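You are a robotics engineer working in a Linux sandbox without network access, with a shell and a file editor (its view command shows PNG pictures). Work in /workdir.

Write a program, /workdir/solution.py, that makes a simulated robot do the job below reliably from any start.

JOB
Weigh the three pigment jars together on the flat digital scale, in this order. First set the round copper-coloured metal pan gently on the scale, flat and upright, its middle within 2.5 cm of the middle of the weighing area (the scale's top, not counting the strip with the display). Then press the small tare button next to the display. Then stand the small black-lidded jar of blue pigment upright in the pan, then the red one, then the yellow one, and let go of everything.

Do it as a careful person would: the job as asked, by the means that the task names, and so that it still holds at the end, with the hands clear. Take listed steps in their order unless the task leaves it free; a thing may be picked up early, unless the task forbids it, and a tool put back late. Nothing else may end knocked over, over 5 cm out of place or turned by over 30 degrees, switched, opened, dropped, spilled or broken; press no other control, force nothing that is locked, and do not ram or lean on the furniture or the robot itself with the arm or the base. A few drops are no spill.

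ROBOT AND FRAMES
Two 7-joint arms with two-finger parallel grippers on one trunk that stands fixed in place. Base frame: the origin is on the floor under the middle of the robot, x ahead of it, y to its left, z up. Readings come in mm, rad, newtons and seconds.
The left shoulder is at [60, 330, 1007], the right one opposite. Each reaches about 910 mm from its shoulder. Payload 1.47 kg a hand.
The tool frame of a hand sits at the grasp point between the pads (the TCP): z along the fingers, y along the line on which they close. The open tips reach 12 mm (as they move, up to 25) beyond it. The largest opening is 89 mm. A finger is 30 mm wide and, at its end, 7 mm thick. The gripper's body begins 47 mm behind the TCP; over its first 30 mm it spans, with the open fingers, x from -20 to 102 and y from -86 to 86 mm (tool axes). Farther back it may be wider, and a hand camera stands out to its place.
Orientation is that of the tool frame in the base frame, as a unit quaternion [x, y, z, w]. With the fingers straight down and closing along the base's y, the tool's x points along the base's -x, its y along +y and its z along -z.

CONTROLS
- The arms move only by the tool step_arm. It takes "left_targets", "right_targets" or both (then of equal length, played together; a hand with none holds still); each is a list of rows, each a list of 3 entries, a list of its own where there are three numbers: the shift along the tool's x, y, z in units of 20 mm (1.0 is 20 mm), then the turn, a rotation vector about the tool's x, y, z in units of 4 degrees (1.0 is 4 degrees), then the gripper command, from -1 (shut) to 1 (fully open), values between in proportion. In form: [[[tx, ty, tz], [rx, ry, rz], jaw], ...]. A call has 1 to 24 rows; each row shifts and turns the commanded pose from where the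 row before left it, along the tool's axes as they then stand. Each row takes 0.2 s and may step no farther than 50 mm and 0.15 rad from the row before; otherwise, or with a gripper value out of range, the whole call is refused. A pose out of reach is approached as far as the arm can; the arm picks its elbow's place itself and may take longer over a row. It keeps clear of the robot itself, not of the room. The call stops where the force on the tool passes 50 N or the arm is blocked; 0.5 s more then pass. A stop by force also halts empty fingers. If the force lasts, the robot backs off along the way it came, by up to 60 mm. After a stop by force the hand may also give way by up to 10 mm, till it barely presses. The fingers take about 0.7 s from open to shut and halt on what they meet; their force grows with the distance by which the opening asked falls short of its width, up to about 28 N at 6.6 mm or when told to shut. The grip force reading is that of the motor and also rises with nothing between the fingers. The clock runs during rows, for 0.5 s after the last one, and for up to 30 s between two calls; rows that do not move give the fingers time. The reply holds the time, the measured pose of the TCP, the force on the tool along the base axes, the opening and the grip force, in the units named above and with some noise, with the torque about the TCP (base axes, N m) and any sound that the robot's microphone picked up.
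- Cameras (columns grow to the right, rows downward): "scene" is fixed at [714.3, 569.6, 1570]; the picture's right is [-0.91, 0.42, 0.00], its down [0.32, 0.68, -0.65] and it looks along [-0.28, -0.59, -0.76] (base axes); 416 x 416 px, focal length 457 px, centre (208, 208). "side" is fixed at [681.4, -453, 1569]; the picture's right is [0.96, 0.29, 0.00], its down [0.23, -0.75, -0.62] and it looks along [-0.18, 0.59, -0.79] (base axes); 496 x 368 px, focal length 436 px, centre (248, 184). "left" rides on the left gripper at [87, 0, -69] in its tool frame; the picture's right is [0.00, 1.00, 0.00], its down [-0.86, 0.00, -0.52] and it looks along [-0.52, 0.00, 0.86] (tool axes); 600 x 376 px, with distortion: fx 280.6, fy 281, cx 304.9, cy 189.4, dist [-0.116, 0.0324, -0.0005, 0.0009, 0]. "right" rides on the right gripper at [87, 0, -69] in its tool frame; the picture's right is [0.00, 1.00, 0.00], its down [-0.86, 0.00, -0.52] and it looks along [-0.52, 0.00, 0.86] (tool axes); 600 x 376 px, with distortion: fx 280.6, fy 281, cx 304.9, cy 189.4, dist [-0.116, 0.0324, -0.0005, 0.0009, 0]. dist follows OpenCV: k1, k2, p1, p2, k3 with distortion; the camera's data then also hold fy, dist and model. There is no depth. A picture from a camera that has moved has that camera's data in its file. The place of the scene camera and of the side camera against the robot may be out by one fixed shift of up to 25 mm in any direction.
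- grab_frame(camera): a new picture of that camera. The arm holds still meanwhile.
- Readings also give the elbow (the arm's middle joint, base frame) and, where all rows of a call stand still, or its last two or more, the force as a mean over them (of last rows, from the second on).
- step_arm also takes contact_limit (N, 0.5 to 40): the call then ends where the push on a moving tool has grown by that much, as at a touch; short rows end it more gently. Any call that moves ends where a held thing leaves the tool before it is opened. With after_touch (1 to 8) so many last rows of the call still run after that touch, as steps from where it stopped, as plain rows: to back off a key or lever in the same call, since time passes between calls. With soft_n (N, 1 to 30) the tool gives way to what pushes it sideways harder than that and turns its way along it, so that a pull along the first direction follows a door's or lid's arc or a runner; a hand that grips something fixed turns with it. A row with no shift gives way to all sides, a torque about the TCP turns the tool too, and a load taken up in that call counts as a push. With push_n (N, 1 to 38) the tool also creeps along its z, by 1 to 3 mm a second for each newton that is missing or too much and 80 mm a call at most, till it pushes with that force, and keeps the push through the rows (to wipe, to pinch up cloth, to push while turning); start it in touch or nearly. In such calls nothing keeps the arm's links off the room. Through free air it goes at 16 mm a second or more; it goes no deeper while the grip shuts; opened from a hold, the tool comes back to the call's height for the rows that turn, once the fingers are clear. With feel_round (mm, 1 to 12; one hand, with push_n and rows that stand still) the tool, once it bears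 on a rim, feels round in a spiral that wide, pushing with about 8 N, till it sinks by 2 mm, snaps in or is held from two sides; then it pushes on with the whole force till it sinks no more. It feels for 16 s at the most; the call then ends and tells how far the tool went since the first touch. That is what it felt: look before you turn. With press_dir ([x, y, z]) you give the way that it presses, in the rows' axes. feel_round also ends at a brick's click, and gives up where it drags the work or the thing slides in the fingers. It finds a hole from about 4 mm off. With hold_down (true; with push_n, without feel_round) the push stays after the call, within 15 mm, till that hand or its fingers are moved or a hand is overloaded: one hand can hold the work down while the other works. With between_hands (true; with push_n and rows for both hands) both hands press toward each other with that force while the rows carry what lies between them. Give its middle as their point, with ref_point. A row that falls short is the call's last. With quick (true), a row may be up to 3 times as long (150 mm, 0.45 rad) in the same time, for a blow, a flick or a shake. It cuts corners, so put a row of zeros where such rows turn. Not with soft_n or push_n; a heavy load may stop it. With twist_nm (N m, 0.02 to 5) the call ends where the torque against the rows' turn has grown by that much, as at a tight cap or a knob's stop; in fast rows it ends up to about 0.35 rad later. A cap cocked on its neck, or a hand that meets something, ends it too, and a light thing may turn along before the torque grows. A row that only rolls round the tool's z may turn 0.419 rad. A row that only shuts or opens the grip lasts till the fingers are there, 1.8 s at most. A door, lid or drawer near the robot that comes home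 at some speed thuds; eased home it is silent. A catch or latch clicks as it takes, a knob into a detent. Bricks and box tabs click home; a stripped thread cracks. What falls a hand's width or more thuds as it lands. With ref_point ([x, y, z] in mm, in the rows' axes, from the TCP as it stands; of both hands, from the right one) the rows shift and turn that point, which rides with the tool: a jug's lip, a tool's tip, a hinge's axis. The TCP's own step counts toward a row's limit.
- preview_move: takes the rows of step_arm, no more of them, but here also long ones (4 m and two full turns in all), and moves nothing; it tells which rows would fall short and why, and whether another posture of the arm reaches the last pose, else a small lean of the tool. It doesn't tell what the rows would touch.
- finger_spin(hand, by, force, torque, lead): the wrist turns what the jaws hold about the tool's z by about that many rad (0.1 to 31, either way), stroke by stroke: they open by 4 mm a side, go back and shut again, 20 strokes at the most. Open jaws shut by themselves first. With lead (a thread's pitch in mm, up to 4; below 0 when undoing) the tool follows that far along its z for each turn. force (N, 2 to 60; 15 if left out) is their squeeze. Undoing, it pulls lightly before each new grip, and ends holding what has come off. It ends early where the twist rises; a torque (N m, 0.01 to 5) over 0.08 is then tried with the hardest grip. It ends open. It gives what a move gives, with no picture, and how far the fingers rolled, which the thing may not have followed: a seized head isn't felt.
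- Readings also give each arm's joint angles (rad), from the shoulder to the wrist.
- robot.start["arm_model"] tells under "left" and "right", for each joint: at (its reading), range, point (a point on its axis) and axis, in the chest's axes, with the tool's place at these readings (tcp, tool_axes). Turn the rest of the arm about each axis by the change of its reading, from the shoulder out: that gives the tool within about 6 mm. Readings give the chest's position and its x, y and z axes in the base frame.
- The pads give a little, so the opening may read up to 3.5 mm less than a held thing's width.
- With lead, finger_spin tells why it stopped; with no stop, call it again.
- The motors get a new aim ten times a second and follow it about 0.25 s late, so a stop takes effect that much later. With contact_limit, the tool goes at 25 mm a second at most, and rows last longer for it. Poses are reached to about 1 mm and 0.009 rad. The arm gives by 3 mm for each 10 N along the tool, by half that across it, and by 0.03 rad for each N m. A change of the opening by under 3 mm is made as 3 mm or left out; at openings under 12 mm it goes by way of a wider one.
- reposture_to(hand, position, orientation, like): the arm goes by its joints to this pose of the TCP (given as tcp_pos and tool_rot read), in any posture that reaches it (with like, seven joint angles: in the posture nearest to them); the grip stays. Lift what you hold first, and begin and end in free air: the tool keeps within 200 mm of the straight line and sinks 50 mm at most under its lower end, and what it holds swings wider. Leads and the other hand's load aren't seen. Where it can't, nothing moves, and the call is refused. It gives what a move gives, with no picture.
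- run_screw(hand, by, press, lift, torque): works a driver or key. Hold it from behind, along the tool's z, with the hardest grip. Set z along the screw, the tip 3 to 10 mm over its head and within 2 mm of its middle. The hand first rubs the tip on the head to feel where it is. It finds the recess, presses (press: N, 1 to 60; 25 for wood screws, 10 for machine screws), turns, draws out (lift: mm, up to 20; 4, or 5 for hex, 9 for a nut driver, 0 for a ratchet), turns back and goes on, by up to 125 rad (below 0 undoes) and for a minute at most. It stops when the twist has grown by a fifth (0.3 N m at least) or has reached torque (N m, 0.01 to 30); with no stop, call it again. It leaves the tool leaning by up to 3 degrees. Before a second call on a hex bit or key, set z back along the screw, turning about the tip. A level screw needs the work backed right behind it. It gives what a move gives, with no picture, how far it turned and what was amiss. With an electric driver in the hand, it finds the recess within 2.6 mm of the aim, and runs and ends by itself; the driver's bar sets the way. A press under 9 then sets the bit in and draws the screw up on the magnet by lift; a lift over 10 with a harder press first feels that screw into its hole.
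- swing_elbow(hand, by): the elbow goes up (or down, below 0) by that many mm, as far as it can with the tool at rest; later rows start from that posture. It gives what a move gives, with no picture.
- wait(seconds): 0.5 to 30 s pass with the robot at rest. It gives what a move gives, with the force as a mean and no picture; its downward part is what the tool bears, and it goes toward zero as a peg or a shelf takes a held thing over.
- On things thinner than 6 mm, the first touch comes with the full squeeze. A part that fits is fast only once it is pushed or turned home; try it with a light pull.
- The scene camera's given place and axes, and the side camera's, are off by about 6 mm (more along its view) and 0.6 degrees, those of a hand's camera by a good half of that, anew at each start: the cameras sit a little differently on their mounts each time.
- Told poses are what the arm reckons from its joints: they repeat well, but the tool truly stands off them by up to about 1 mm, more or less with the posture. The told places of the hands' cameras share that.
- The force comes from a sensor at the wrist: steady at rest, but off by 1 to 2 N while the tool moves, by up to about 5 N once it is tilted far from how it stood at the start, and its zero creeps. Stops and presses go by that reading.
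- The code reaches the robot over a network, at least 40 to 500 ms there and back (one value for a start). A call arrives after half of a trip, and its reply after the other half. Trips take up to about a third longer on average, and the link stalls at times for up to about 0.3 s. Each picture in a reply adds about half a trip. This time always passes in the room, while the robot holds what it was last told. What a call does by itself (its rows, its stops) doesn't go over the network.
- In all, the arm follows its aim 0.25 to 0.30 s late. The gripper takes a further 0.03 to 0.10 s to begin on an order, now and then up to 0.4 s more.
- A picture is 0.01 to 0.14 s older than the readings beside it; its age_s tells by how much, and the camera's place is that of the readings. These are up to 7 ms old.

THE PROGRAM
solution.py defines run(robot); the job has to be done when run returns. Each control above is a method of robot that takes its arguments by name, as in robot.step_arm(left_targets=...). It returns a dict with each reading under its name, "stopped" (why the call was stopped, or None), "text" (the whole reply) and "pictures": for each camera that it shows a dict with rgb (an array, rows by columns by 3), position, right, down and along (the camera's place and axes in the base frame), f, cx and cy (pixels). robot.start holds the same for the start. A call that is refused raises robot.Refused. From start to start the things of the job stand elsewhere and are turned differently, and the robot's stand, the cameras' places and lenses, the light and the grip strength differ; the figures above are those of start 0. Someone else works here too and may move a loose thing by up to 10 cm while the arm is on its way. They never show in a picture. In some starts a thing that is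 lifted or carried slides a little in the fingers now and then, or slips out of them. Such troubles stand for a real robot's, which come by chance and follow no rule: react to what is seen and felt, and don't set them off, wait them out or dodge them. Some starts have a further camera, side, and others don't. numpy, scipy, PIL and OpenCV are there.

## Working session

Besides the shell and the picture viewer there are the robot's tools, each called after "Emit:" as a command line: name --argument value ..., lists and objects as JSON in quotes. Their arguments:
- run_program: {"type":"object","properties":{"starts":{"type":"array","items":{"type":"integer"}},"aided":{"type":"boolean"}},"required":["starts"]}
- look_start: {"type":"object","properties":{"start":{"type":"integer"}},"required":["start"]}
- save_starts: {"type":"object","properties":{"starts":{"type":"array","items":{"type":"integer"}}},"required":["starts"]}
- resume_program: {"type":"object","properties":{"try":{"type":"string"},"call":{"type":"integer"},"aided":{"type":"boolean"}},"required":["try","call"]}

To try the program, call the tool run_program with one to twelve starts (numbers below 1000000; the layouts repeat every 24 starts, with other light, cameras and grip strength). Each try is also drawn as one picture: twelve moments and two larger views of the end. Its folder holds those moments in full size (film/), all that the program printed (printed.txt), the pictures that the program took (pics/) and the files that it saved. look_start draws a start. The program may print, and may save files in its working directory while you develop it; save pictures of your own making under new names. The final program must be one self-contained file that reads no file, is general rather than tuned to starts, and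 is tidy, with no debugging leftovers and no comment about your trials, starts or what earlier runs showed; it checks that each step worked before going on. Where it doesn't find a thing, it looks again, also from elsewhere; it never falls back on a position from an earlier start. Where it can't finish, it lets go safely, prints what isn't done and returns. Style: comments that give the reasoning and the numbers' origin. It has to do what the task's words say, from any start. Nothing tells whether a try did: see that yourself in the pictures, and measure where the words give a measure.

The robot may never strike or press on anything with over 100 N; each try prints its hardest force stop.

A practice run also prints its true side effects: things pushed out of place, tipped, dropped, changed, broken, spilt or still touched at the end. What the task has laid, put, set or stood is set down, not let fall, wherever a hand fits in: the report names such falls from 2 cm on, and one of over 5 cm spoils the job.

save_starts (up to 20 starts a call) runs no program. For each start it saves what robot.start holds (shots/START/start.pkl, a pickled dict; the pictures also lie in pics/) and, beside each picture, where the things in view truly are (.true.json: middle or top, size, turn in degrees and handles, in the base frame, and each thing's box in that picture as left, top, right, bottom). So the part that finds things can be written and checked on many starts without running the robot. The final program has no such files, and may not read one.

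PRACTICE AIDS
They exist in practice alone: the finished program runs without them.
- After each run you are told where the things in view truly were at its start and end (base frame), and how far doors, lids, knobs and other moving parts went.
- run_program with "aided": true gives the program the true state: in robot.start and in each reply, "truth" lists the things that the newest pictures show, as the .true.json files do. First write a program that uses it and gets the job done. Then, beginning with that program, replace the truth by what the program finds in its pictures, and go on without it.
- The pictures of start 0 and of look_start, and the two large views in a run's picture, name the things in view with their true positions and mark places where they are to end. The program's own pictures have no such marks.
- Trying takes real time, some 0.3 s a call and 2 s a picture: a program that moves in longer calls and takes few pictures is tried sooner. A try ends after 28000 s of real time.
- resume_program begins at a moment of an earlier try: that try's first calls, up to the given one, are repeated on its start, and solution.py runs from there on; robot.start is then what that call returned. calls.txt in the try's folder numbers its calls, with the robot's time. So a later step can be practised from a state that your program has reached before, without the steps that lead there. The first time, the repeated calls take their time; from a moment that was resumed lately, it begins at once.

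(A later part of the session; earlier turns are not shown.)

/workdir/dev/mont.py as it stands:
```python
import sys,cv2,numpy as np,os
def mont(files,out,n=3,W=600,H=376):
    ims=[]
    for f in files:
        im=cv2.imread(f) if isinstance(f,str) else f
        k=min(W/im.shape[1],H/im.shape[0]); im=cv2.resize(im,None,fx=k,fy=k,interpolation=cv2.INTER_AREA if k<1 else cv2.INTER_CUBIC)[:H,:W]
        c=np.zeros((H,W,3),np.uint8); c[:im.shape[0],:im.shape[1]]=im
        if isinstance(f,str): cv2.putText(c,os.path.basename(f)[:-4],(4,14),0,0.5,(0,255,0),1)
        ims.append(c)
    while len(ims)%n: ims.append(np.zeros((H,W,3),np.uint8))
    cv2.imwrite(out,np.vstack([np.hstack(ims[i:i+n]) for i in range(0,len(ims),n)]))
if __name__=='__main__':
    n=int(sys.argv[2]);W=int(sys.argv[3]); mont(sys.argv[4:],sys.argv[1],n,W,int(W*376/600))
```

```bash
cd /workdir/dev; cat parts/4_plan.py
```

```text
# ---------------------------------------------------------------------------------------
# The table as a whole, and plans for moving over it
# ---------------------------------------------------------------------------------------
FLAT = 6.0      # the lean that a fit may show of a thing that stands flat


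def called(kind):
    return f"{kind} jar" if kind in JARS else kind


class Bench:
    """What stands on the table, as last seen."""

    def __init__(self, views):
        self.table, marks = calibrate(views)
        self.top = table_top(views, self.table, marks)
        self.things = {}        # the scale, the pan and the jars, by name, unless in a hand
        self.clutter = []       # all else, which only has to be kept clear of
        self.wood = None        # a map of the bare table

    def __getitem__(self, kind):
        if kind not in self.things:
            raise Trouble(f"the {called(kind)} is not to be seen")
        return self.things[kind]

    def note(self, thing):
        if thing is not None:
            self.things[thing.kind] = thing

    def only(self, *kinds):
        return [thing for kind, thing in self.things.items() if kind in kinds]

    def without(self, kind):
        rest = copy(self)
        rest.things = {name: thing for name, thing in self.things.items() if name != kind}
        return rest

    def all_but(self, *kinds):
        return self.clutter + [thing for kind, thing in self.things.items() if kind not in kinds]

    def apart(self, points, but=()):
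        """How far the points are from the nearest thing."""
        return np.min([thing.distance(points) for thing in self.all_but(*but)], axis=0)

    def room(self, points, but=()):
        """How far the points are from the nearest thing or the table."""
        return np.minimum(self.apart(points, but), points[..., 2] - self.table)

    def over_pan(self, place):
        return any(level_length(place - pan.foot) < PAN_INNER_R for pan in self.only("pan"))

    def jars_in_pan(self):
        return [jar for jar in self.only(*JARS) if self.over_pan(jar.middle)]

    def ground(self, place):
        """The height of what is under a place: the pan's floor, the scale or the table."""
        if self.over_pan(place):
            return self["pan"].foot[2] + PAN_FLOOR
        return self.table + SCALE_H * any(np.all(np.abs(scale.local(place)[:2]) < SCALE_HALF)
                                          for scale in self.only("scale"))

    def settled(self, thing):
        """What is seen to stand or lie about flat on the ground does so exactly."""
        ground, middle = self.ground(thing.middle), thing.middle
        if thing.lean < FLAT and abs(thing.foot[2] - ground) < 6:
            return Thing(thing.kind, [*middle[:2], ground])
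        if thing.lean > 180 - FLAT and abs(thing.foot[2] - JAR_H - ground) < 6:
            return Thing(thing.kind, [*middle[:2], ground + JAR_H], turned(0, 180))
        if abs(thing.lean - 90) < FLAT and abs(middle[2] - JAR_R - ground) < 6:
            return lying_jar(thing.kind, [*middle[:2], ground], bearing(thing.axes[:, 2]))
        return thing

    def take_stock(self, views):
        """Find everything afresh in the pictures of a survey."""
        last_scale, last_jars = self.only("scale"), self.only(*JARS)
        self.things = {}
        self.wood = material_map(views, "wood", self.table) * self.top
        self.clutter = find_tin(views, self.table, self.wood)
        pan = find_pan(views, self.table)
        self.note(find_scale(views, self.table, [pan] if pan else [], last_scale))
        self.note(pan and self.settled(pan))
        self.clutter += find_bowl(views, self.table, self["scale"])
        screens = [self["pan"]] + self.clutter[:1]
        levels = [self.table, self.table + SCALE_H + PAN_FLOOR / 2]     # or scale and pan's floor
        where = cv2.dilate(self.top, np.ones((41, 41)))     # marks may end 60 mm short of the edge
        jars = find_standing_jars(views, levels, where, screens)
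        # The pan can hide a jar's pigment, so it also counts where each colour stood before.
        scores = np.reshape([[pigment_share(views, jar, colour, screens)
                              + 0.2 * any(last.kind == colour and level_length(last.foot - jar.foot) < 15
                                          for last in last_jars)
                              for colour in JARS] for jar in jars], (-1, len(JARS)))
        for jar, colour in zip(*linear_sum_assignment(scores, maximize=True)):
            if scores[jar, colour] > 0.04 or len(jars) == len(JARS):
                self.note(self.settled(Thing(JARS[colour], jars[jar].foot)))
        for colour in JARS:
            if colour not in self.things:
                jar = find_fallen_jar(views, colour, levels, where, screens + self.only(*JARS))
                self.note(jar and self.settled(jar))

    def free_spots(self, thing, arm):
        """Bare places on the table near a thing, with room for it and a hand, in the arm's reach."""
        radius, places = ROUND[thing.kind][0], MAP + self.table * UP
        # Paint spots are blurred away; what is left is the table's edge and things of any kind.
        bare = CELL * cv2.distanceTransform(np.uint8(cv2.blur(self.wood, (13, 13)) > 0.45), cv2.DIST_L2, 5)
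        costs = (crowding(bare - radius, 20, 80) + crowding(self.apart(places, [thing.kind]) - radius, 25, 90)
                 + arm.stretch(places) + level_length(places - thing.foot) / 600)
        spots = []
        while len(spots) < 4 and costs.min() < FORBIDDEN:
            spots.append(places[np.unravel_index(np.argmin(costs), costs.shape)])
            costs[level_length(places - spots[-1]) < 60] = FORBIDDEN
        return spots


def lying_jar(colour, spot, yaw):
    """A jar on its side with its middle over the spot and its lid toward yaw."""
    return Thing(colour, np.asarray(spot) + JAR_R * UP - JAR_H / 2 * heading(yaw), turned(yaw, 90))


HOVER = 65.0        # above a grasp: the open fingertips are then clear of the thing's top
LIFT = 22.0         # loads travel this low, so that one that slips out comes to no harm
SLIDE = 45.0        # how far a load can slide down the pads before it leaves them
JAR_GRIP = 50.0     # the pads then hold the glass, and the hand stays above the pan's rim
# The pan is too wide for the hand, so its wall is pinched, with the fingers along its taper
# and deep enough for the pads to bear its tipping moment (0.8 N m).
PINCH_R, PINCH_HEIGHT, PINCH_ROLL = 85.0, 42.0, 8.0
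YAWS = np.arange(0.0, 360.0, 10.0)


def jaw_room(bench, kind, place):
    """The opening with which to come to a thing or leave it; in the pan, 7 mm a side must do."""
    return 40.0 if kind == "pan" else 2 * JAR_R + 14 if bench.over_pan(place) else WIDE_OPEN


def grasps(thing):
    """Groups of grasp poses; those of a group all give the hand the same hold on the thing."""
    if thing.kind == "pan":
        return [[np.r_[thing.world(turned(yaw) @ [0, -side * PINCH_R, PINCH_HEIGHT]), yaw, 0, side * PINCH_ROLL]
                 for yaw in YAWS] for side in (-1, 1)]
    if not FLAT <= thing.lean <= 180 - FLAT:        # it stands, on its foot or on its lid
        place = thing.middle + (JAR_GRIP - JAR_H / 2) * UP
        return [[np.r_[place, yaw, tilt, 0] for yaw in YAWS] for tilt in range(0, 61, 10)]
    # A fallen jar is gripped across; 6 mm over its axis, so that the tips miss the ground.
    place, yaw = thing.world(42 * UP) + 6 * UP, bearing(thing.axes[:, 2])
    return [[np.r_[place, yaw + half, tilt, 0]] for half in (0, 180) for tilt in range(-30, 61, 10)]


def best_pose(bench, arm, poses, opening, but=(), yaw=None, extra=0.0):
    """The cost and index of the pose that is easiest to come down to, and that pose unwound.

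    but names things that the hand is to touch; near yaw, the hand has least to turn."""
    poses = np.array([arm.unwound(pose) for pose in poses])
    descent = raised(poses[:, None], np.linspace(0, 170, 11))      # from over the brushes
    room = clearance(descent, hand_balls(opening), partial(bench.room, but=but)).min(axis=1)
    costs = (extra + crowding(room, 2, 30) + np.abs(poses[:, 4]) / 60
             + np.abs(poses[:, 3] - (arm.facing(poses) if yaw is None else yaw)) / 400)
    hopeful = np.flatnonzero(costs < FORBIDDEN)
    if len(hopeful):
        ways = np.concatenate([np.linspace(arm.pose, raised(poses[hopeful], HOVER + LIFT), 10, axis=1),
                               poses[hopeful, None]], axis=1)
        strain, links, _ = arm.rehearse(ways)
        costs[hopeful] += strain[:, -2:].max(axis=1) + arm_crowding(bench, links[:, -1])
    best = np.argmin(costs)
    return costs[best], best, poses[best]


def arm_crowding(bench, links):
    """The elbow is foreseen to a few degrees only, hence the wide berth."""
    return crowding(bench.room(links).min(axis=-1) - ARM_RADIUS, 5, 60)


def best_landing(bench, arm, held, spots, lying, yaw=None):
    """The cost, the spot and the pose for setting a held thing on one of the spots; early ones are preferred."""
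    poses = [landing_pose(held, spot, turn, lying) for spot in spots for turn in YAWS]
    cost, best, pose = best_pose(bench, arm, poses, jaw_room(bench, held.kind, spots[0]), [held.kind],
                                 yaw, np.repeat(0.15 * np.arange(len(spots)), len(YAWS)))
    return cost, spots[best // len(YAWS)], pose


def carry_way(bench, arm, spot, lying):
    """The way on which the arm takes its load over the spot."""
    cost, _, landing = best_landing(bench, arm, arm.held, [spot], lying, arm.pose[3])
    if cost >= FORBIDDEN:
        raise Trouble(f"the {called(arm.held.kind)} cannot be set down as it is held")
    return best_way(bench, arm, raised(landing, LIFT))


Move = namedtuple("Move", "cost arm thing grasp spot lying")
EASY = 2.5      # the cost of two tight places; under it, a second grasp is not worth its risk


def moves_to(bench, arms, thing, spots, lying=False):
    """For each arm and each hold, the easiest grasp for taking the thing to one of the spots."""
    moves = []
    for arm, group in product(arms if spots else [], grasps(thing)):
        cost, spot, landing = best_landing(bench, arm, into_tool(thing, group[0]), spots, lying)
        if cost < FORBIDDEN:
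            more, _, grasp = best_pose(bench, arm, group, jaw_room(bench, thing.kind, thing.middle),
                                       [thing.kind], landing[3])
            moves.append(Move(cost + more, arm, thing, grasp, spot, lying))
    return moves


def first_feasible(bench, moves):
    """The cheapest move for which there is a way to the thing and then on with it, or None."""
    for cost, arm, thing, grasp, spot, lying in sorted(moves, key=lambda move: move.cost):
        if cost >= FORBIDDEN:
            break
        opening = jaw_room(bench, thing.kind, thing.middle)
        try:
            way = best_way(bench, arm.after([arm.pose], opening), raised(grasp, HOVER))
            loaded = arm.after([*way, grasp, raised(grasp, LIFT)], opening, into_tool(thing, grasp))
            carry_way(bench.without(thing.kind), loaded, spot, lying)
        except Trouble:
            continue
        return Move(cost, arm, thing, grasp, spot, lying)
    return None


def next_move(bench, arms, thing, spots):
    """The move to one of the spots, or else to a stop on the table from which that is easy.

    So one arm brings nearer what the other cannot reach, and a fallen jar is stood up. If
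    the hand cannot tilt so far, as in the pan or for a jar on its lid, that is first laid down."""
    moves = moves_to(bench, arms, thing, spots)
    if move := first_feasible(bench, [move for move in moves if move.cost < EASY]):
        return move
    stops = bench.free_spots(thing, nearest(arms, spots[0]))
    for stop in stops:
        onward = min([FORBIDDEN] + [move.cost for move in moves_to(bench, arms, Thing(thing.kind, stop), spots)])
        moves += [move._replace(cost=move.cost + onward + 0.5) for move in moves_to(bench, arms, thing, [stop])]
    move = first_feasible(bench, moves)
    if not move and thing.lean > 45:
        move = first_feasible(bench, moves_to(bench, arms, thing, stops, lying=True))
    if not move:
        raise Trouble(f"no hand can take the {called(thing.kind)} where it has to go")
    return move


def nearest(arms, place):
    return min(arms, key=lambda arm: level_length(place - arm.shoulder))


def best_way(bench, arm, goal):
    """Poses that lead to the goal, or as near above it as leaves the hand and its load room.

    Straight and curved tracks are each raised over what is in their way. An empty hand likes
    them high. A load is kept low, yet it must pass everything even if it slides down the
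    pads meanwhile; for that reason too it never comes down here, but only by touch."""
    start, hand = arm.pose, hand_balls(arm.opening)
    shares = np.linspace(0, 1, int(leg_lengths([start, goal], arm.pace)[0]) + 3)
    bow = np.sin(np.pi * shares)
    aside = np.r_[np.cross(UP, goal[:3] - start[:3]), 0, 0, 0]
    lifts = np.r_[0:160:8, 160:320:30]
    # A pan that slides tips out of the pinch unless the scale is close enough to prop it up.
    props = ["scale"] if arm.held and arm.held.kind == "pan" else []
    ways = []
    for bulge in (0.0, -0.15, 0.15, -0.35, 0.35):
        track = start + np.outer(shares, goal - start) + np.outer(bulge * bow, aside)
        tiers = raised(track[:, None], lifts[:-1])
        blocked = clearance(tiers, hand, bench.room) < 14
        if arm.held:
            load = load_balls(arm.held)
            blocked |= clearance(tiers, load, bench.room) < 14
            blocked |= clearance(raised(tiers, 10 - SLIDE), load, partial(bench.apart, but=props)) < 14
        needed = maximum_filter((blocked * lifts[1:]).max(axis=1), 3)
        ways += [raised(track, np.maximum(needed, arch * bow)) for arch in (0, 70, 160)]
    ways = np.array(ways)
    if arm.held:
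        ways[..., 2] = np.maximum.accumulate(ways[..., 2], axis=1)
    strain, links, _ = arm.rehearse(ways)
    costs = (strain + arm_crowding(bench, links))[:, 1:].sum(axis=1)
    if costs.min() >= FORBIDDEN:
        raise Trouble(f"the {arm.side} arm has no free way")
    costs = costs / len(shares) + np.linalg.norm(np.diff(ways[..., :3], axis=1), axis=2).sum(axis=1) / 1000
    if arm.held:
        costs += (ways[..., 2].mean(axis=1) + ways[:, -1, 2]) / 100
    else:
        costs += crowding(clearance(ways, hand, bench.room), 0, 120).mean(axis=1)
    return ways[np.argmin(costs)]


JAR_RING = 41.0     # three jars this far from the pan's middle leave 15 mm between them


def jar_spots(middle, taken, first):
    """Spots round the pan's middle for the jars still to come, as far apart as can be.

    In an empty pan the first lies at that bearing. There are none if the jars do not fit."""
    ring = middle + JAR_RING * heading(first + np.arange(0, 360, 5))
    if not taken:
        return list(ring[::len(ring) // len(JARS)])

    def least_gap(spots):
        return min(level_length(a - b) - 2 * JAR_R for i, a in enumerate(spots) for b in (*taken, *spots[:i]))

    spots = max(combinations(ring, len(JARS) - len(taken)), key=least_gap)
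    return list(spots) if least_gap(spots) > 3 else []
```

```bash
cd /workdir/dev; cat parts/5_job.py; cat tail.py; cat sab1.py; cat build.py
```

```text
# ---------------------------------------------------------------------------------------
# The job
# ---------------------------------------------------------------------------------------
# Poses of the left hand (mirrored for the right) from which its camera covers the table.
# They are above shoulder height, clear of all that stands there, and differ in yaw, tilt
# and height as the calibration needs. The last is where an idle hand waits.
STATIONS = np.array([[600, 150, 1090, 0, 0, 0], [680, 170, 1120, 0, 30, 0], [400, 200, 1150, 0, 30, 0],
                     [480, 230, 1140, 80, 20, 0], [430, 470, 1150, 70, 10, 0]], float)
LEAVING = (10.0, 2.0)   # a pace at which the fingers rise straight
TRIES = 14              # for each step; the survey after a mishap counts as one

Step = namedtuple("Step", "name is_done do")


def grips(arm, kind):
    """Whether the opening is that of a jar's glass or lid, or of the pan's wall (5 mm, more if pried)."""
    return 1.5 < arm.opening < 20 if kind == "pan" else abs(arm.opening - 2 * LID_R) < 7


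def touch_force(load):
    """Its weight (8.8 N for the pan, 1.9 N for a jar) and more than the sensor's error on top."""
    return 12.0 if load.kind == "pan" else 4.0


def check_grip(arm):
    if not grips(arm, arm.held.kind):
        raise Trouble(f"the {called(arm.held.kind)} has slipped out")


def carry_pan(arm, way):
    """In legs of some 20 mm, since a pan that has slid drags and would shove the scale along.

    It then pries the fingers apart, and the ground takes over part of its tipping moment."""
    opening, moment = arm.opening, level_length(arm.read("torque"))
    for pose in way[1:]:
        arm.go([pose], arm.pace)
        if abs(arm.opening - opening) > 1 or level_length(arm.read("torque")) < 0.7 * moment:
            raise Trouble("the pan has slid in the fingers")


class Job:
    def __init__(self, robot):
        link = Link(robot)
        self.arms = [Arm(link, side) for side in ("left", "right")]
        self.views = [arm.view(robot.start) for arm in self.arms]
        self.bench = None
        self.surveys = 0
        self.fresh = False      # whether the bench can be trusted to be as last seen
        self.origin = None      # the thing in the hand, as it was before it was taken
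        self.set_down = set()   # what a hand has set down and not taken again
        self.tared = self.inspected = False

    # Getting about, and looking

    def station(self, arm, number):
        """Later surveys look from other places, past whatever hid a thing before."""
        pose = STATIONS[number].copy()
        if self.surveys and number != -1:
            x, y, _ = heading(137.5 * self.surveys)     # the golden angle never repeats
            pose += [35 * x, 60 * y, 0, 20 * x, 0, 0]
        return pose * [1, arm.outward, 1, arm.outward, 1, 1]

    def travel(self, arm, goal):
        arm.go(best_way(self.bench, arm, goal), arm.pace)

    def park(self, but=None):
        for arm in self.arms:
            rest = self.station(arm, -1)
            if arm is but or np.linalg.norm(arm.pose - rest) < 20:
                continue
            if self.fresh:
                self.travel(arm, rest)
            else:
                arm.go([arm.aloft(STATIONS[:, 2].min()), rest], BRISK)

    def survey(self):
        self.park()
        views, self.views = self.views, []
        for arm in self.arms:
            if arm.jaw < 1:
                arm.set_opening(WIDE_OPEN)
            for number in (*range(len(STATIONS) - 1), -1):
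                arm.go([self.station(arm, number)], BRISK)
                views.append(arm.look())
        self.surveys += 1
        self.bench = self.bench or Bench(views)
        self.bench.take_stock(views)
        self.fresh = True

    def confirm(self, view, kind, limit, load=None):
        """Find a thing in this picture, within limit of where it was; return its shift."""
        thing = self.bench[kind]
        others = self.bench.all_but(kind, "scale") + ([load] if load else [])
        steps = freedoms(4, 4, about_z=4 * (kind == "scale" or thing.lean >= FLAT))
        seen, support = fit_edges([view], thing, steps, others)
        # Over half of the edges show of a thing in place, a quarter or so by chance.
        if support < 0.45 or np.linalg.norm(seen.middle - thing.middle) > limit:
            raise Trouble(f"the {called(kind)} is not where it was expected")
        self.bench.note(seen)
        return seen.middle - thing.middle

    # Taking things and setting them down

    def take(self, arm, kind, grasp):
        """Grip a thing and lift it. It may be moved meanwhile, so it is looked at twice on the way."""
        self.park(but=arm)
        arm.set_opening(jaw_room(self.bench, kind, self.bench[kind].middle))
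        self.travel(arm, raised(grasp, HOVER))
        grasp = grasp + np.r_[self.confirm(arm.look(), kind, 10), 0, 0, 0]
        arm.go([raised(grasp, arm.pose[2] - grasp[2]), grasp], SLOW, contact_limit=8)
        self.confirm(arm.look(), kind, 7)
        unloaded = arm.steady_force()
        arm.set_opening(0)
        if not grips(arm, kind):
            raise Trouble(f"the fingers shut to {arm.opening:.0f} mm on the {called(kind)}")
        for jar in self.bench.jars_in_pan() if kind == "pan" else []:
            del self.bench.things[jar.kind]     # they ride along and have to be found again
        self.origin = self.bench.things.pop(kind)
        self.set_down.discard(kind)
        self.inspected = False
        arm.held = into_tool(self.origin, arm.pose)
        if kind in JARS:        # the fingers have centred it
            arm.held.foot[1] -= arm.held.middle[1]
        arm.go([raised(arm.pose, LIFT)], SLOW)
        if unloaded - arm.steady_force() < 0.9:     # half a jar's weight
            raise Trouble(f"the {called(kind)} did not come up with the hand")
        check_grip(arm)

    def see_pan_in_hand(self, arm):
        """Its wall has facets, so it shifts in the pinch; it can also slide, swivel and sag there."""
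        pose = arm.pose
        pan, (x, y, z) = out_of_tool(arm.held, pose), tool_axes(pose).T
        steps = ([np.r_[shift, 0, 0, 0] for shift in (4 * x, 2 * z)]
                 + [np.r_[np.cross(np.radians(turn), pan.middle - pose[:3]), turn] for turn in (x, y)])
        seen, support = fit_edges([arm.look()], pan, np.array(steps))
        if support > 0.7:
            arm.held = into_tool(seen, pose)

    def put(self, arm, spot, lying):
        """Carry the load over the spot, lower it by touch, let go and look at it."""
        kind = arm.held.kind
        way = carry_way(self.bench, arm, spot, lying)
        if kind == "pan":
            carry_pan(arm, way)
            self.see_pan_in_hand(arm)
        else:
            arm.go(way, arm.pace)
            check_grip(arm)
            if self.bench.over_pan(spot):
                spot = spot + self.confirm(arm.look(), "pan", 8, out_of_tool(arm.held, arm.pose))
        landing = landing_pose(arm.held, spot, way[-1][3], lying)
        arm.go([raised(landing, arm.pose[2] - landing[2])], SLOW)
        # A touch higher up than a slide explains is on the pan's rim or another jar.
        if not self.lower(arm, landing) or arm.pose[2] - landing[2] > SLIDE + 3:
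            raise Trouble(f"the {called(kind)} did not meet the ground where it should")
        yaw = bearing(out_of_tool(arm.held, arm.pose).axes[:, 2])
        self.bench.note(lying_jar(kind, spot, yaw) if lying else Thing(kind, spot))
        self.set_down.add(kind)
        arm.set_opening(jaw_room(self.bench, kind, spot))
        arm.held = None
        arm.go([raised(landing, HOVER)], LEAVING)
        self.confirm(arm.look(), kind, 20)

    def lower(self, arm, landing):
        """Down until the ground bears the load; the last 10 mm very gently."""
        touch = touch_force(arm.held)
        touched = (arm.drive([raised(landing, 10)], SLOW, contact_limit=touch)
                   or arm.drive([raised(landing, -22)], CREEP, contact_limit=touch))
        check_grip(arm)
        return touched

    def advance(self, kind, spots):
        """Make the next move that brings a thing to one of the spots."""
        move = next_move(self.bench, self.arms, self.bench[kind], spots)
        self.take(move.arm, kind, move.grasp)
        self.put(move.arm, move.spot, move.lying)

    def let_go(self):
        """After a mishap: what is still held is set down, and the hands open."""
        for arm in self.arms:
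            if arm.held and arm.held.kind in JARS and grips(arm, arm.held.kind):
                self.put_back(arm)
            # The pan may be held by its very rim, so it is safest set down right where it is.
            if arm.held and grips(arm, arm.held.kind):
                arm.drive([np.r_[arm.pose[:2], self.bench.table + JAR_R, arm.pose[3:]]], SLOW,
                          contact_limit=touch_force(arm.held))
            arm.held = None
            if arm.jaw == -1 and arm.opening > 1:
                arm.set_opening(min(max(arm.opening + 14, 40), WIDE_OPEN))

    def put_back(self, arm):
        """Return a jar to where it was taken; things may have moved, so pass above all of them."""
        spot = np.r_[self.origin.middle[:2], self.bench.ground(self.origin.middle)]
        highest = self.bench.table + SCALE_H + PAN_FLOOR + JAR_H        # a jar in the pan
        try:
            if level_length(out_of_tool(arm.held, arm.pose).middle - spot) > 30:
                arm.go([arm.aloft(highest + JAR_GRIP + SLIDE)], arm.pace)
            self.put(arm, spot, self.origin.lean > 45)
        except Trouble as trouble:
            print(f"While putting it back: {trouble}.")

    # The steps

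    def pan_is_set(self):
        """The job allows 25 mm; with the pan still empty it is worth doing better."""
        if "pan" not in self.set_down or len(self.bench.only("pan", "scale")) < 2:
            return False
        off = self.bench["pan"].foot - self.bench["scale"].world(WEIGHING_MIDDLE)
        return self.bench["pan"].lean < FLAT and np.linalg.norm(off) < (22 if self.tared else 15)

    def set_pan(self):
        self.advance("pan", [self.bench["scale"].world(WEIGHING_MIDDLE)])

    def tare(self):
        arm = nearest(self.arms, self.bench["scale"].world(BUTTON))
        self.check_scale(arm)
        if not self.pan_is_set():       # this closer look says otherwise
            return
        button = self.bench["scale"].world(BUTTON)
        # The shut tips are 30 mm wide; 5 mm off the button's middle they miss the weighing area.
        aim = button + 5 * heading(bearing(button - self.bench["pan"].foot)) + tip_reach(0) * UP
        cost, _, press = best_pose(self.bench, arm, [np.r_[aim, yaw, 0, 0] for yaw in YAWS], 0, ["scale"])
        if cost >= FORBIDDEN:
            raise Trouble("the hand has no room at the tare button")
        arm.set_opening(0)
        self.travel(arm, raised(press, HOVER))
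        arm.go([raised(press, 7)], SLOW, contact_limit=8)
        if not arm.drive([raised(press, -7)], CREEP, contact_limit=5):
            raise Trouble("the fingers did not meet the tare button")
        arm.step([[[0, 0, 0], [0, 0, 0], arm.jaw]] * 4, push_n=8)      # enough for its whole travel
        arm.go([raised(press, HOVER + 10)], LEAVING)
        if self.check_scale(arm) != 1:
            raise Trouble("the display did not go to 0 g")
        self.tared = True

    def check_scale(self, arm):
        """Confirm the scale and all that is on it; return how many digits its display shows.

        The camera is on the robot's side, to see past the pan's rim. If the display glares
        or the arm cannot get there, it looks from another angle."""
        self.park(but=arm)
        arm.set_opening(WIDE_OPEN)
        for yaw in arm.outward * np.array([-90, 90, -60, 60]):
            eye = self.bench["scale"].world(DISPLAY) + [-45, 0, 260] + 70 * heading(yaw)
            pose = np.r_[eye, yaw, 15, 0]
            pose[:3] -= tool_axes(pose) @ CAMERA_PLACE
            try:
                way = best_way(self.bench, arm, pose)
            except Trouble:
                continue
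            arm.go(way, arm.pace)
            view = arm.look()
            for thing in self.bench.only("scale", "pan") + self.bench.jars_in_pan():
                self.confirm(view, thing.kind, 8)
            if width := text_width(view, self.bench["scale"]):
                return round((width - 18) / 10.5)       # "0 g" is 28.5 mm wide, "900 g" 49 mm
        raise Trouble("the display cannot be read")

    def jar_is_stood(self, colour):
        return colour in self.set_down and any(jar.kind == colour and jar.lean < FLAT
                                               for jar in self.bench.jars_in_pan())

    def stand_jar(self, colour):
        middle = self.bench["pan"].foot + PAN_FLOOR * UP
        near, far = sorted(self.arms, key=lambda arm: level_length(middle - arm.shoulder))
        others = [jar for jar in self.bench.jars_in_pan() if jar.kind != colour]
        # Straight ahead of its arm a far spot can be reached by tilting, so one is put there.
        spots = jar_spots(middle, [jar.middle for jar in others], near.facing(middle))
        if not spots:       # a jar has been knocked into the middle: it is moved aside first
            inmost = min(others, key=lambda jar: level_length(jar.middle - middle))
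            self.set_down.discard(inmost.kind)
            raise Trouble(f"the {called(inmost.kind)} leaves no room in the pan")
        # The spot that the farther arm reaches best is kept for a jar that needs it.
        self.advance(colour, sorted(spots, key=lambda spot: -level_length(spot - far.shoulder)))

    def inspect(self):
        if self.check_scale(nearest(self.arms, self.bench["pan"].foot)) != 3:
            raise Trouble("the display does not show the jars' weight")
        self.inspected = True

    def undone(self):
        steps = [Step("setting the pan on the scale", self.pan_is_set, self.set_pan),
                 Step("taring the scale", lambda: self.tared, self.tare),
                 *[Step(f"standing the {colour} jar in the pan", partial(self.jar_is_stood, colour),
                        partial(self.stand_jar, colour)) for colour in JARS],
                 Step("checking the result", lambda: self.inspected, self.inspect)]
        return [step for step in steps if not step.is_done()]

    def work(self):
        """Always do the first step that is not done; after any mishap, survey the table again."""
        tries = Counter()
        while (steps := self.undone()) and tries[steps[0].name] < TRIES:
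            tries[steps[0].name] += 1
            try:
                if self.fresh:
                    steps[0].do()
                else:
                    self.let_go()
                    self.survey()
            except Trouble as trouble:
                print(f"While {steps[0].name}: {trouble}.")
                self.fresh = False
        try:
            self.let_go()
            self.park()
        except Trouble as trouble:
            print(f"While clearing the hands: {trouble}.")


def run(robot):
    job = Job(robot)
    job.work()
    undone = [step.name for step in job.undone()]
    print(f"Not done: {'; '.join(undone)}." if undone else "All done.")


# ===== development log (not part of the final program) =====
import time as _time, pickle as _pickle, traceback as _tb
np.set_printoptions(suppress=True, precision=1, linewidth=200)
_S = {"truth": {}, "n": 0, "f": None, "t0": _time.process_time()}
def _log(*a):
    if _S["f"] is None: _S["f"] = open("log.txt", "w")
    print(*a, file=_S["f"], flush=True)
def _true(thing):
    name = {"pan": "warmer pan", "scale": "kitchen scale", "tin": "brush tin", "bowl": "mixing bowl"}.get(thing.kind, "pigment jar")
    c = _S["truth"].get(name)
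    if not c or thing.kind == "brush": return ""
    c = min(c, key=lambda t: np.linalg.norm(np.array(t["centre"]) - thing.middle))
    return f"err {thing.middle - np.array(c['centre'])} tilt {c.get('tilt')}"
_call = Link.call
def _logged_call(self, control, **a):
    r = _call(self, control, **a); _S["n"] += 1
    T = {}
    for t in r.get("truth") or []:
        if "centre" in t: T.setdefault(t["name"], []).append(t)
    if control == "grab_frame":
        arm = [x for x in _S["job"].arms if x.side == a["camera"]][0]
        _S.setdefault("looks", []).append(dict(n=_S["n"], side=arm.side, pose=arm.pose, opening=arm.opening, truth=r.get("truth"), held=arm.held and (arm.held.kind, arm.held.foot, arm.held.axes)))
        _pickle.dump(_S["looks"], open("looks.pkl", "wb"))
        for name, ts in T.items():
            for t in ts:
                old = _S["truth"].get(name, [])
                if old and min(np.linalg.norm(np.subtract(t["centre"], o["centre"])) for o in old) > 12 and not any(x.held for x in _S["job"].arms) and name not in ("paint tube",):
                    _log("  TRUTH", name, t["centre"], t.get("tilt"))
            _S["truth"][name] = ts + ([o for o in _S["truth"].get(name, []) if min(np.linalg.norm(np.subtract(t["centre"], o["centre"])) for t in ts) > 40][:3 - len(ts)] if name in ("pigment jar", "flat brush") else [])
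        return r
    side = _S["side"] = next((k[:-8] for k in a if k.endswith("_targets")), a.get("hand", _S.get("side", "right")))
    g = lambda k: np.array(r[f"{side}_{k}"])
    arm = [x for x in _S["job"].arms if x.side == side][0]
    if arm.held:
        name = "warmer pan" if arm.held.kind == "pan" else "pigment jar"
        load = out_of_tool(arm.held, arm.pose)
        if T.get(name):
            t = min(T[name], key=lambda t: np.linalg.norm(t["centre"] - load.middle)); d = t["centre"] - load.middle
            key = (np.round(d @ tool_axes(arm.pose)), t["tilt"])
            old = _S.get("key", (np.zeros(3), 0))
            if np.abs(key[0] - old[0]).max() > 2 or abs(key[1] - old[1]) > 3: _log("  HELD off(tool)", *key); _S["key"] = key
    else: _S["key"] = (np.zeros(3), 0)
    for t in T.get("kitchen scale tare button", []):
        if a.get("push_n"): _log("  BUTTON", t["now"], g("contact_force"))
    extra = [l for l in r["text"].splitlines() if "sound" in l.lower()]
    _log(f"  #{_S['n']} t{r['t']:.0f} {control[:4]} {side[0]} n{len(a.get(side + '_targets', []))} {a.get('contact_limit', '')} {arm.pose} F{g('contact_force')} T{(g('torque') * 100).round()} gap {g('finger_gap')} G{g('grasp_force')} q{g('joint angles')}", (r["stopped"] or "")[:150], *extra)
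    return r
Link.call = _logged_call
_fit = fit_edges
def fit_edges(views, thing, steps, others=()):
    seen, support = _fit(views, thing, steps, others)
    if len(views) <= 2:
        _log(f" FIT {thing.kind} n{len(steps)} #{_S['n']} sup {support:.2f} at {seen.foot} shift {seen.middle - thing.middle} lean {seen.lean:.1f}", _true(seen))
    return seen, support
_bw = best_way
def best_way(bench, arm, goal):
    w = _bw(bench, arm, goal)
    if arm.foreseen: return w
    st, li, _ = arm.rehearse(w[None]); _S["elbow"] = li[0, -1, 2]
    _log(f" WAY n{len(w)} strain {st.max():.2f} armroom {bench.room(li).min() - ARM_RADIUS:.0f} zmax {w[:, 2].max():.0f}"); return w
_travel = Job.travel
def _logged_travel(self, arm, goal):
    _travel(self, arm, goal); _log(f" ELBOW err {np.linalg.norm(arm.read('elbow') - _S['elbow']):.0f} z {arm.read('elbow')[2]:.0f} dz {arm.read('elbow')[2] - _S['elbow'][2]:.0f}")
Job.travel = _logged_travel
_tw = text_width
def text_width(view, scale):
    w = _tw(view, scale); _log(" TEXT", w); return w
_bm = next_move
def next_move(*a, **k):
    m = _bm(*a, **k); _log(f" MOVE {a[2].kind} cost {m.cost:.2f} {m.arm and m.arm.side} grasp {m.grasp} spot {m.spot} {'lying' if m.lying else ''}"); return m
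_ts = Bench.take_stock
def _take_stock(self, views, *a):
    try: _ts(self, views, *a)
    finally:
        _log(f" STOCK #{_S['n']} table {self.table:.1f} brushes {sum(t.kind == 'brush' for t in self.clutter)}")
        for t in self.all_but():
            if t.kind != "brush": _log(f"   {t.kind} {t.foot} lean {t.lean:.0f}", _true(t))
        _pickle.dump({"table": self.table, **{x.side: (x.camera.mount, x.camera.gain) for x in _S["job"].arms}}, open("cal.pkl", "wb"))
Bench.take_stock = _take_stock
def _trouble(self, *a):
    Exception.__init__(self, *a); _log(" plan:" if any(f.name == "first_feasible" or "best_way(self.bench, arm, pose)" in (f.line or "") for f in _tb.extract_stack()) else " TROUBLE", *a)
Trouble.__init__ = _trouble
_init = Job.__init__
def _job_init(self, robot):
    _S["job"] = self; _init(self, robot)
Job.__init__ = _job_init
_run = run
def run(robot):
    try: _run(robot)
    except Exception:
        _log(_tb.format_exc()); raise
    finally: _log(f"cpu {_time.process_time() - _S['t0']:.0f}")

# ===== sabotage: drop the jars to get pictures of fallen ones =====
def _drop(self, colour, how, rng):
    B = self.bench; pan = B["pan"]; mid = pan.foot + PAN_FLOOR * UP
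    spots = jar_spots(mid, [], rng.uniform(0, 120))
    for _ in range(3):
        m = next_move(B, self.arms, B[colour], spots)
        self.take(m.arm, colour, m.grasp)
        if B.over_pan(m.spot): break
        self.put(m.arm, m.spot, m.lying)
    arm = m.arm
    if how == "table":
        p = raised(arm.pose, 15); p[4] += 55; p[:2] += 0.1 * (arm.shoulder[:2] - p[:2]); arm.drive([p], STEADY, contact_limit=8)
    else:
        way = carry_way(B, arm, m.spot, False); arm.go(way, STEADY)
        here = out_of_tool(arm.held, arm.pose).foot
        to = pan.foot + how * heading(bearing(arm.shoulder - pan.foot) + rng.uniform(-70, 70))
        p = arm.pose; p[:2] += (to - here)[:2]; p[2] += pan.foot[2] + 95 - here[2]
        arm.go([raised(arm.pose, p[2] - arm.pose[2]), p], STEADY)
    arm.set_opening(WIDE_OPEN); arm.held = None
    arm.go([arm.aloft(1050)], STEADY)
def _work(self):
    rng = np.random.default_rng(int(abs(self.arms[0].pose[0] * 10)))
    self.survey()
    for _ in range(4):
        try:
            if not self.fresh: self.let_go(); self.survey()
            if self.pan_is_set(): break
            self.set_pan()
        except Trouble: self.fresh = False
    for colour, how in zip(JARS, rng.permutation(np.array([72, 100, "table"], object))):
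        for _ in range(2):
            try:
                if not self.fresh: self.let_go(); self.survey()
                _log(" DROP", colour, how); _drop(self, colour, how, rng); break
            except Trouble: self.fresh = False
    self.fresh = False
    for _ in range(2):
        try: self.survey()
        except Trouble: pass
Job.work = _work
import sys,glob
s='\n\n\n'.join(open(f).read().strip('\n') for f in sorted(glob.glob('/workdir/dev/parts/*.py')))+'\n'
open('/workdir/dev/sol.py','w').write(s)
if 'final' not in sys.argv: s+=open('/workdir/dev/tail.py').read()
for x in sys.argv[1:]:
    if x.endswith('.py'): s+=open(x).read()
open('/workdir/solution.py','w').write(s)
compile(s,'solution.py','exec'); print(len(s.splitlines()),'lines')
```

```bash
cd /workdir/runs/013_start19; ls; cat printed.txt; grep -nE "FIT|TROUBLE|MOVE|STOCK|TRUTH|HELD|^   [a-z]" log.txt | cut -c1-190 | head -90
```

```text
cal.pkl
calls.txt
film
film.png
log.txt
looks.pkl
pics
printed.txt
solution.py
While setting the pan on the scale: the pan has slid in the fingers.
While standing the blue jar in the pan: the blue jar is not where it was expected.
While standing the red jar in the pan: the red jar is not where it was expected.
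While standing the red jar in the pan: the right hand ended 133 mm off its aim (stopped in row 8 (right hand): the held thing left the tool; the commanded pose is now the measured one).
All done.
15: STOCK #24 table 779.4 brushes 8
16:   tin [386.3 254.9 779.4] lean 0 err [-1.7 -0.1 -0.1] tilt 0
17:   bowl [ 489.  -370.   779.4] lean 0 err [ 1.   0.  -1.1] tilt 0
18:   scale [686.6 -99.6 779.4] lean 0 err [-1.4  0.4 -0.6] tilt 0
19:   pan [338.2 -28.8 779.4] lean 0 err [-1.8  0.2 -0.6] tilt 0
20:   blue [579.2 278.8 779.4] lean 0 err [-1.8  0.8 -0.6] tilt 0
21:   yellow [755.  154.8 779.4] lean 0 err [-1.   0.8 -0.6] tilt 0
22:   red [556.6 129.5 779.4] lean 0 err [-1.4  0.5 -0.6] tilt 0
23: MOVE pan cost 0.46 right grasp [ 367.2 -108.7  821.4   20.     0.     8. ] spot [704.6 -99.6 797.4] 
28: FIT pan n2 #27 sup 0.93 at [338.3 -29.2 779.4] shift [ 0.1 -0.4  0. ] lean 0.0 err [-1.7 -0.2 -0.6] tilt 0
30: FIT pan n2 #29 sup 0.82 at [338.3 -29.6 779.4] shift [ 0.  -0.4  0. ] lean 0.0 err [-1.7 -0.6 -0.6] tilt 0
33:  HELD off(tool) [ 6.  1. -2.] 2
42:  HELD off(tool) [6. 1. 3.] 2
49:  TRUTH warmer pan [475.0, -52.0, 810.0] 0
60: STOCK #63 table 779.4 brushes 7
61:   tin [386.3 254.1 779.4] lean 0 err [-1.7 -0.9 -0.1] tilt 0
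62:   bowl [ 489.  -370.   779.4] lean 0 err [ 1.   0.  -1.1] tilt 0
63:   scale [ 686.7 -100.1  779.4] lean 0 err [-1.3 -0.1 -0.6] tilt 0
64:   pan [474.1 -51.6 779.4] lean 0 err [-0.9  0.4 -0.6] tilt 0
65:   blue [579.2 278.8 779.4] lean 0 err [-1.8  0.8 -0.6] tilt 0
66:   yellow [754.5 155.  779.4] lean 0 err [-1.5  1.  -0.6] tilt 0
67:   red [556.6 129.5 779.4] lean 0 err [-1.4  0.5 -0.6] tilt 0
68: MOVE pan cost 0.41 right grasp [ 474.1 -136.6  821.4    0.     0.     8. ] spot [ 704.7 -100.1  797.4] 
73: FIT pan n2 #66 sup 0.96 at [473.2 -51.8 779.4] shift [-0.9 -0.2  0. ] lean 0.0 err [-1.8  0.2 -0.6] tilt 0
75: FIT pan n2 #68 sup 0.87 at [472.6 -52.2 779.4] shift [-0.6 -0.4  0. ] lean 0.0 err [-2.4 -0.2 -0.6] tilt 0
81:  HELD off(tool) [ 3. -0. -2.] 2
94: FIT pan n4 #85 sup 1.00 at [707.3 -98.4 823.1] shift [2.2 0.2 3.5] lean 1.9 err [-0.2  0.7  1. ] tilt 1
95:  HELD off(tool) [0. 0. 1.] 1
101:  TRUTH warmer pan [706.0, -100.0, 828.0] 0
102: FIT pan n2 #91 sup 0.95 at [704.2 -99.9 797.4] shift [-0.5  0.2  0. ] lean 0.0 err [-1.8  0.1 -0.6] tilt 0
106: FIT scale n3 #94 sup 0.93 at [ 688.5 -100.2  779.4] shift [ 1.9 -0.2  0. ] lean 0.0 err [ 0.5 -0.2 -0.6] tilt 0
107: FIT pan n2 #94 sup 0.97 at [ 706.4 -101.6  797.4] shift [ 2.2 -1.8  0. ] lean 0.0 err [ 0.4 -1.6 -0.6] tilt 0
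121: FIT scale n3 #103 sup 0.90 at [ 688.5 -100.2  779.4] shift [-0.  0.  0.] lean 0.0 err [ 0.5 -0.2 -0.6] tilt 0
122: FIT pan n2 #103 sup 0.95 at [ 706.5 -101.3  797.4] shift [0.2 0.4 0. ] lean 0.0 err [ 0.5 -1.3 -0.6] tilt 0
124: MOVE blue cost 2.06 left grasp [ 579.2  278.8  829.4 -130.    20.     0. ] spot [675.4 -74.6 803.4] 
134: FIT blue n2 #109 sup 0.74 at [580.1 278.  779.4] shift [ 0.9 -0.7  0. ] lean 0.0 err [-0.9  0.  -0.6] tilt 0
136: FIT blue n2 #111 sup 0.42 at [580.2 277.5 779.4] shift [ 0.1 -0.6  0. ] lean 0.0 err [-0.8 -0.5 -0.6] tilt 0
150: STOCK #133 table 779.4 brushes 9
151:   tin [386.  254.9 779.4] lean 0 err [-2.  -0.1 -0.1] tilt 0
152:   bowl [ 489.  -370.   779.4] lean 0 err [ 1.   0.  -1.1] tilt 0
153:   scale [ 687.2 -100.5  779.4] lean 0 err [-0.8 -0.5 -0.6] tilt 0
154:   pan [704.9 -99.8 797.4] lean 0 err [-1.1  0.2 -0.6] tilt 0
155:   red [556.8 129.2 779.4] lean 0 err [-1.2  0.2 -0.6] tilt 0
156:   blue [579.5 279.5 779.4] lean 0 err [-1.5  1.5 -0.6] tilt 0
157:   yellow [755.2 155.  779.4] lean 0 err [-0.8  1.  -0.6] tilt 0
158: MOVE blue cost 2.37 left grasp [579.5 279.5 829.4 110.   10.    0. ] spot [444.   44.  779.4] 
163: FIT blue n2 #136 sup 0.79 at [580.  276.8 779.4] shift [ 0.5 -2.7  0. ] lean 0.0 err [-1.  -1.2 -0.6] tilt 0
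165: FIT blue n2 #138 sup 0.52 at [579.9 277.5 779.4] shift [-0.1  0.7  0. ] lean 0.0 err [-1.1 -0.5 -0.6] tilt 0
178:  TRUTH pigment jar [445.0, 44.0, 816.0] 0
179: FIT blue n2 #150 sup 0.81 at [443.6  42.5 779.4] shift [-0.4 -1.5  0. ] lean 0.0 err [-1.4 -1.5 -0.6] tilt 0
180: MOVE blue cost 1.00 right grasp [443.6  42.5 829.4  60.    0.    0. ] spot [ 697.5 -140.1  803.4] 
188: FIT blue n2 #154 sup 0.83 at [445.5  43.4 779.4] shift [1.8 1.  0. ] lean 0.0 err [ 0.5 -0.6 -0.6] tilt 0
190: FIT blue n2 #156 sup 0.75 at [444.9  42.5 779.4] shift [-0.6 -1.   0. ] lean 0.0 err [-0.1 -1.5 -0.6] tilt 0
193:  HELD off(tool) [-1.  0. 17.] 0
199: FIT pan n2 #163 sup 0.93 at [706.1 -99.8 797.4] shift [1.2 0.  0. ] lean 0.0 err [ 0.1  0.2 -0.6] tilt 0
204:  TRUTH pigment jar [701.0, -140.0, 840.0] 0
205: FIT blue n2 #168 sup 0.70 at [ 701.2 -139.9  803.4] shift [2.5 0.2 0. ] lean 0.0 err [ 0.2  0.1 -0.6] tilt 0
206: MOVE red cost 1.23 right grasp [556.8 129.2 829.4  30.   20.    0. ] spot [743.3 -82.7 803.4] 
211:  TRUTH pigment jar [650.0, 100.0, 816.0] 0
212: FIT red n2 #171 sup 0.03 at [553.6 129.4 779.4] shift [-3.2  0.2  0. ] lean 0.0 err [-96.4  29.4  -0.6] tilt 0
226: STOCK #193 table 779.4 brushes 4
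227:   tin [386.  254.1 779.4] lean 0 err [-2.  -0.9 -0.1] tilt 0
228:   bowl [ 489.  -370.   779.4] lean 0 err [ 1.   0.  -1.1] tilt 0
229:   scale [ 687.2 -100.4  779.4] lean 0 err [-0.8 -0.4 -0.6] tilt 0
230:   pan [ 705.1 -100.5  797.4] lean 0 err [-0.9 -0.5 -0.6] tilt 0
231:   blue [ 699.8 -139.2  803.4] lean 0 err [-1.2  0.8 -0.6] tilt 0
232:   red [649.1 100.1 779.4] lean 0 err [-0.9  0.1 -0.6] tilt 0
233:   yellow [754.9 154.6 779.4] lean 0 err [-1.1  0.6 -0.6] tilt 0
234: MOVE red cost 1.23 right grasp [649.1 100.1 829.4  30.   20.    0. ] spot [742.4 -83.4 803.4] 
240: FIT red n2 #197 sup 0.87 at [649.6  99.3 779.4] shift [ 0.5 -0.8  0. ] lean 0.0 err [-0.4 -0.7 -0.6] tilt 0
242: FIT red n2 #199 sup 0.76 at [650.   98.9 779.4] shift [ 0.3 -0.4  0. ] lean 0.0 err [-0.  -1.1 -0.6] tilt 0
248:  HELD off(tool) [-42. -13. 109.] 0
253:  TRUTH pigment jar [675.0, 45.0, 816.0] 0
264: STOCK #226 table 779.4 brushes 7
265:   tin [386.3 255.  779.4] lean 0 err [-1.7  0.  -0.1] tilt 0
266:   bowl [ 489.  -370.   779.4] lean 0 err [ 1.   0.  -1.1] tilt 0
267:   scale [ 687.2 -100.7  779.4] lean 0 err [-0.8 -0.7 -0.6] tilt 0
268:   pan [704.6 -99.7 797.4] lean 0 err [-1.4  0.3 -0.6] tilt 0
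269:   blue [ 699.5 -139.2  803.4] lean 0 err [-1.5  0.8 -0.6] tilt 0
270:   yellow [755.2 154.9 779.4] lean 0 err [-0.8  0.9 -0.6] tilt 0
271:   red [674.1  45.8 779.4] lean 0 err [-0.9  0.8 -0.6] tilt 0
272: MOVE red cost 1.58 right grasp [674.1  45.8 829.4  80.   20.    0. ] spot [741.8 -82.6 803.4] 
277: FIT red n2 #229 sup 0.90 at [675.4  44.9 779.4] shift [ 1.3 -0.9  0. ] lean 0.0 err [ 0.4 -0.1 -0.6] tilt 0
279: FIT red n2 #231 sup 0.77 at [675.7  43.9 779.4] shift [ 0.3 -1.   0. ] lean 0.0 err [ 0.7 -1.1 -0.6] tilt 0
286: FIT pan n2 #237 sup 0.69 at [ 705.2 -100.7  797.4] shift [ 0.6 -1.   0. ] lean 0.0 err [-0.8 -0.7 -0.6] tilt 0
292:  TRUTH pigment jar [745.0, -83.0, 840.0] 0
293: FIT red n2 #243 sup 0.75 at [744.4 -83.3 803.4] shift [1.9 0.3 0. ] lean 0.0 err [-0.6 -0.3 -0.6] tilt 0
294: MOVE yellow cost 3.27 left grasp [755.2 154.9 829.4  20.   20.    0. ] spot [480.   53.  779.4] 
302: FIT yellow n2 #247 sup 0.72 at [754.4 153.8 779.4] shift [-0.8 -1.1  0. ] lean 0.0 err [-1.6 -0.2 -0.6] tilt 0
304: FIT yellow n2 #249 sup 0.56 at [754.5 153.5 779.4] shift [ 0.1 -0.3  0. ] lean 0.0 err [-1.5 -0.5 -0.6] tilt 0
```

```bash
cd /workdir/runs; ls 013_start19/pics | head -60; cat ../dev/common.py; cat ../dev/surv.py; cat ../dev/rec.py; for d in 012_* 013_*; do grep -E "FIT (blue|red|yellow)" $d/log.txt | awk -v d=$d '{print d, $2, $4, $6}'; done | sort -k4 -n | head -40
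```

```text
000_left.json
000_left.png
000_right.json
000_right.png
000_scene.json
000_scene.png
000_side.json
000_side.png
009_left.json
009_left.png
011_left.json
011_left.png
013_left.json
013_left.png
016_left.json
016_left.png
019_left.json
019_left.png
021_right.json
021_right.png
024_right.json
024_right.png
026_right.json
026_right.png
029_right.json
029_right.png
031_right.json
031_right.png
035_right.json
035_right.png
038_right.json
038_right.png
057_left.json
057_left.png
059_left.json
059_left.png
061_left.json
061_left.png
064_left.json
064_left.png
067_left.json
067_left.png
070_right.json
070_right.png
073_right.json
073_right.png
075_right.json
075_right.png
078_right.json
078_right.png
080_right.json
080_right.png
084_right.json
084_right.png
087_right.json
087_right.png
106_right.json
106_right.png
113_right.json
113_right.png
import pickle, json, glob, numpy as np
def load(s):
    st=pickle.load(open(f'/workdir/shots/{s}/start.pkl','rb'))
    return st
def truth(s):
    out={}
    for f in glob.glob(f'/workdir/shots/{s}/pics/*.true.json'):
        for t in json.load(open(f))['things']:
            k=(t['name'],tuple(t.get('centre',t.get('top'))))
            out[k]=t
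    return list(out.values())
import cv2, os
def runpics(d,cams=('left','right')):
    out=[]
    for f in sorted(glob.glob(f'{d}/pics/*.png')):
        n,c=os.path.basename(f)[:-4].split('_')[:2]
        if c not in cams: continue
        p=json.load(open(f[:-4]+'.json'))
        p={k:(np.array(v) if isinstance(v,list) else v) for k,v in p.items()}
        p['rgb']=cv2.imread(f)[...,::-1].copy(); p['name']=os.path.basename(f)[:-4]; p['cam']=c
        out.append(p)
    return out
def things(s):
    T=truth(s%24)+(truth(s%24+24) if s%24<16 else [])
    g=lambda n,k='centre':[np.array(t[k]) for t in T if t['name']==n and k in t]
    jars=None
    for ss in (s%24,s%24+24):
      for f in glob.glob(f'/workdir/shots/{ss}/pics/*.true.json'):
        j=[np.array(t['centre']) for t in json.load(open(f))['things'] if t['name']=='pigment jar']
        if len(j)==3: jars=j
    return dict(pan=g('warmer pan')[0],area=g('kitchen scale pan','top')[0],tin=g('brush tin')[0],bowl=g('mixing bowl')[0],blue=jars[0],red=jars[1],yellow=jars[2])
from rec import *
import re
def surveys(d):
    L,table=looks(d)
    ends=[int(m.group(1)) for m in re.finditer(r'STOCK #(\d+)',open(d+'/log.txt').read())]
    for e in ends:
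        ns=[n for n in L if n<=e][-10:]
        T={}
        for n in ns:
            for t in L[n]['truth'] or []:
                if 'centre' in t: T[(t['name'],tuple(np.round(np.array(t['centre'])/4)))]=t
        yield e,[view(L[n]) for n in ns],table,list(T.values())
import sys,time,pickle,glob; sys.path.insert(0,'/workdir/dev')
from common import runpics,things
from mont import mont
from sol import *
np.set_printoptions(suppress=True,precision=1,linewidth=200)
def looks(d):
    L=pickle.load(open(d+'/looks.pkl','rb')); cal=pickle.load(open(d+'/cal.pkl','rb')); C={}
    for s in('left','right'):
        C[s]=Camera(); C[s].mount,C[s].gain=cal[s]
    P=[p for p in runpics(d) if not p['name'].startswith('000')]
    P.sort(key=lambda p:int(p['name'].split('_')[0]))
    assert len(P)==len(L),(len(P),len(L))
    for l,p in zip(L,P): l['pic']=p; l['cam']=C[l['side']]
    return {l['n']:l for l in L},cal['table']
def view(l): return View(l['pic'],l['cam'],l['opening'])
def true(l,name): return [t for t in l['truth'] or [] if t['name']==name and 'centre' in t]
def truejar(l,near):
    t=min(true(l,'pigment jar'),key=lambda t:np.linalg.norm(t['centre']-near)); return Thing('red',np.array(t['centre'])-36*UP),t
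def draw(v,ths,k=1,gamma=.7):
    im=np.uint8(255*(v.rgb/255)**gamma)[...,::-1].copy(); im=cv2.resize(im,None,fx=k,fy=k,interpolation=cv2.INTER_CUBIC)
    for t,c in zip(ths,[(0,255,0),(255,0,255),(255,255,0),(0,255,255)]*5):
        for p in v.project(t.world(t.edges(v.eye)[0])): cv2.circle(im,(int((p[0]+.5)*k),int((p[1]+.5)*k)),1,c,-1)
    return im
013_start19 red #171 0.03
012_start9 red #76 0.06
012_start18 blue #61 0.09
012_start22 red #89 0.14
012_start15 red #73 0.19
013_start19 blue #111 0.42
012_start19 blue #86 0.46
012_start20 blue #83 0.48
013_start65 red #97 0.49
012_start16 blue #58 0.52
013_start19 blue #138 0.52
013_start19 yellow #249 0.56
012_start16 yellow #112 0.57
012_start16 red #76 0.62
013_start65 blue #77 0.62
012_start16 blue #71 0.65
012_start21 red #96 0.65
012_start14 yellow #94 0.66
012_start22 red #115 0.66
012_start20 yellow #119 0.67
013_start65 yellow #135 0.67
013_start65 yellow #147 0.67
012_start11 red #78 0.69
012_start12 blue #58 0.69
012_start12 red #112 0.69
012_start22 blue #68 0.69
012_start9 yellow #121 0.70
013_start17 yellow #117 0.70
013_start19 blue #168 0.70
012_start16 yellow #94 0.71
012_start18 blue #91 0.71
012_start19 red #181 0.71
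012_start19 yellow #143 0.71
012_start19 yellow #155 0.71
012_start20 red #100 0.71
012_start20 red #113 0.71
012_start22 blue #55 0.71
012_start22 blue #73 0.71
012_start9 red #103 0.71
012_start11 yellow #115 0.72
```

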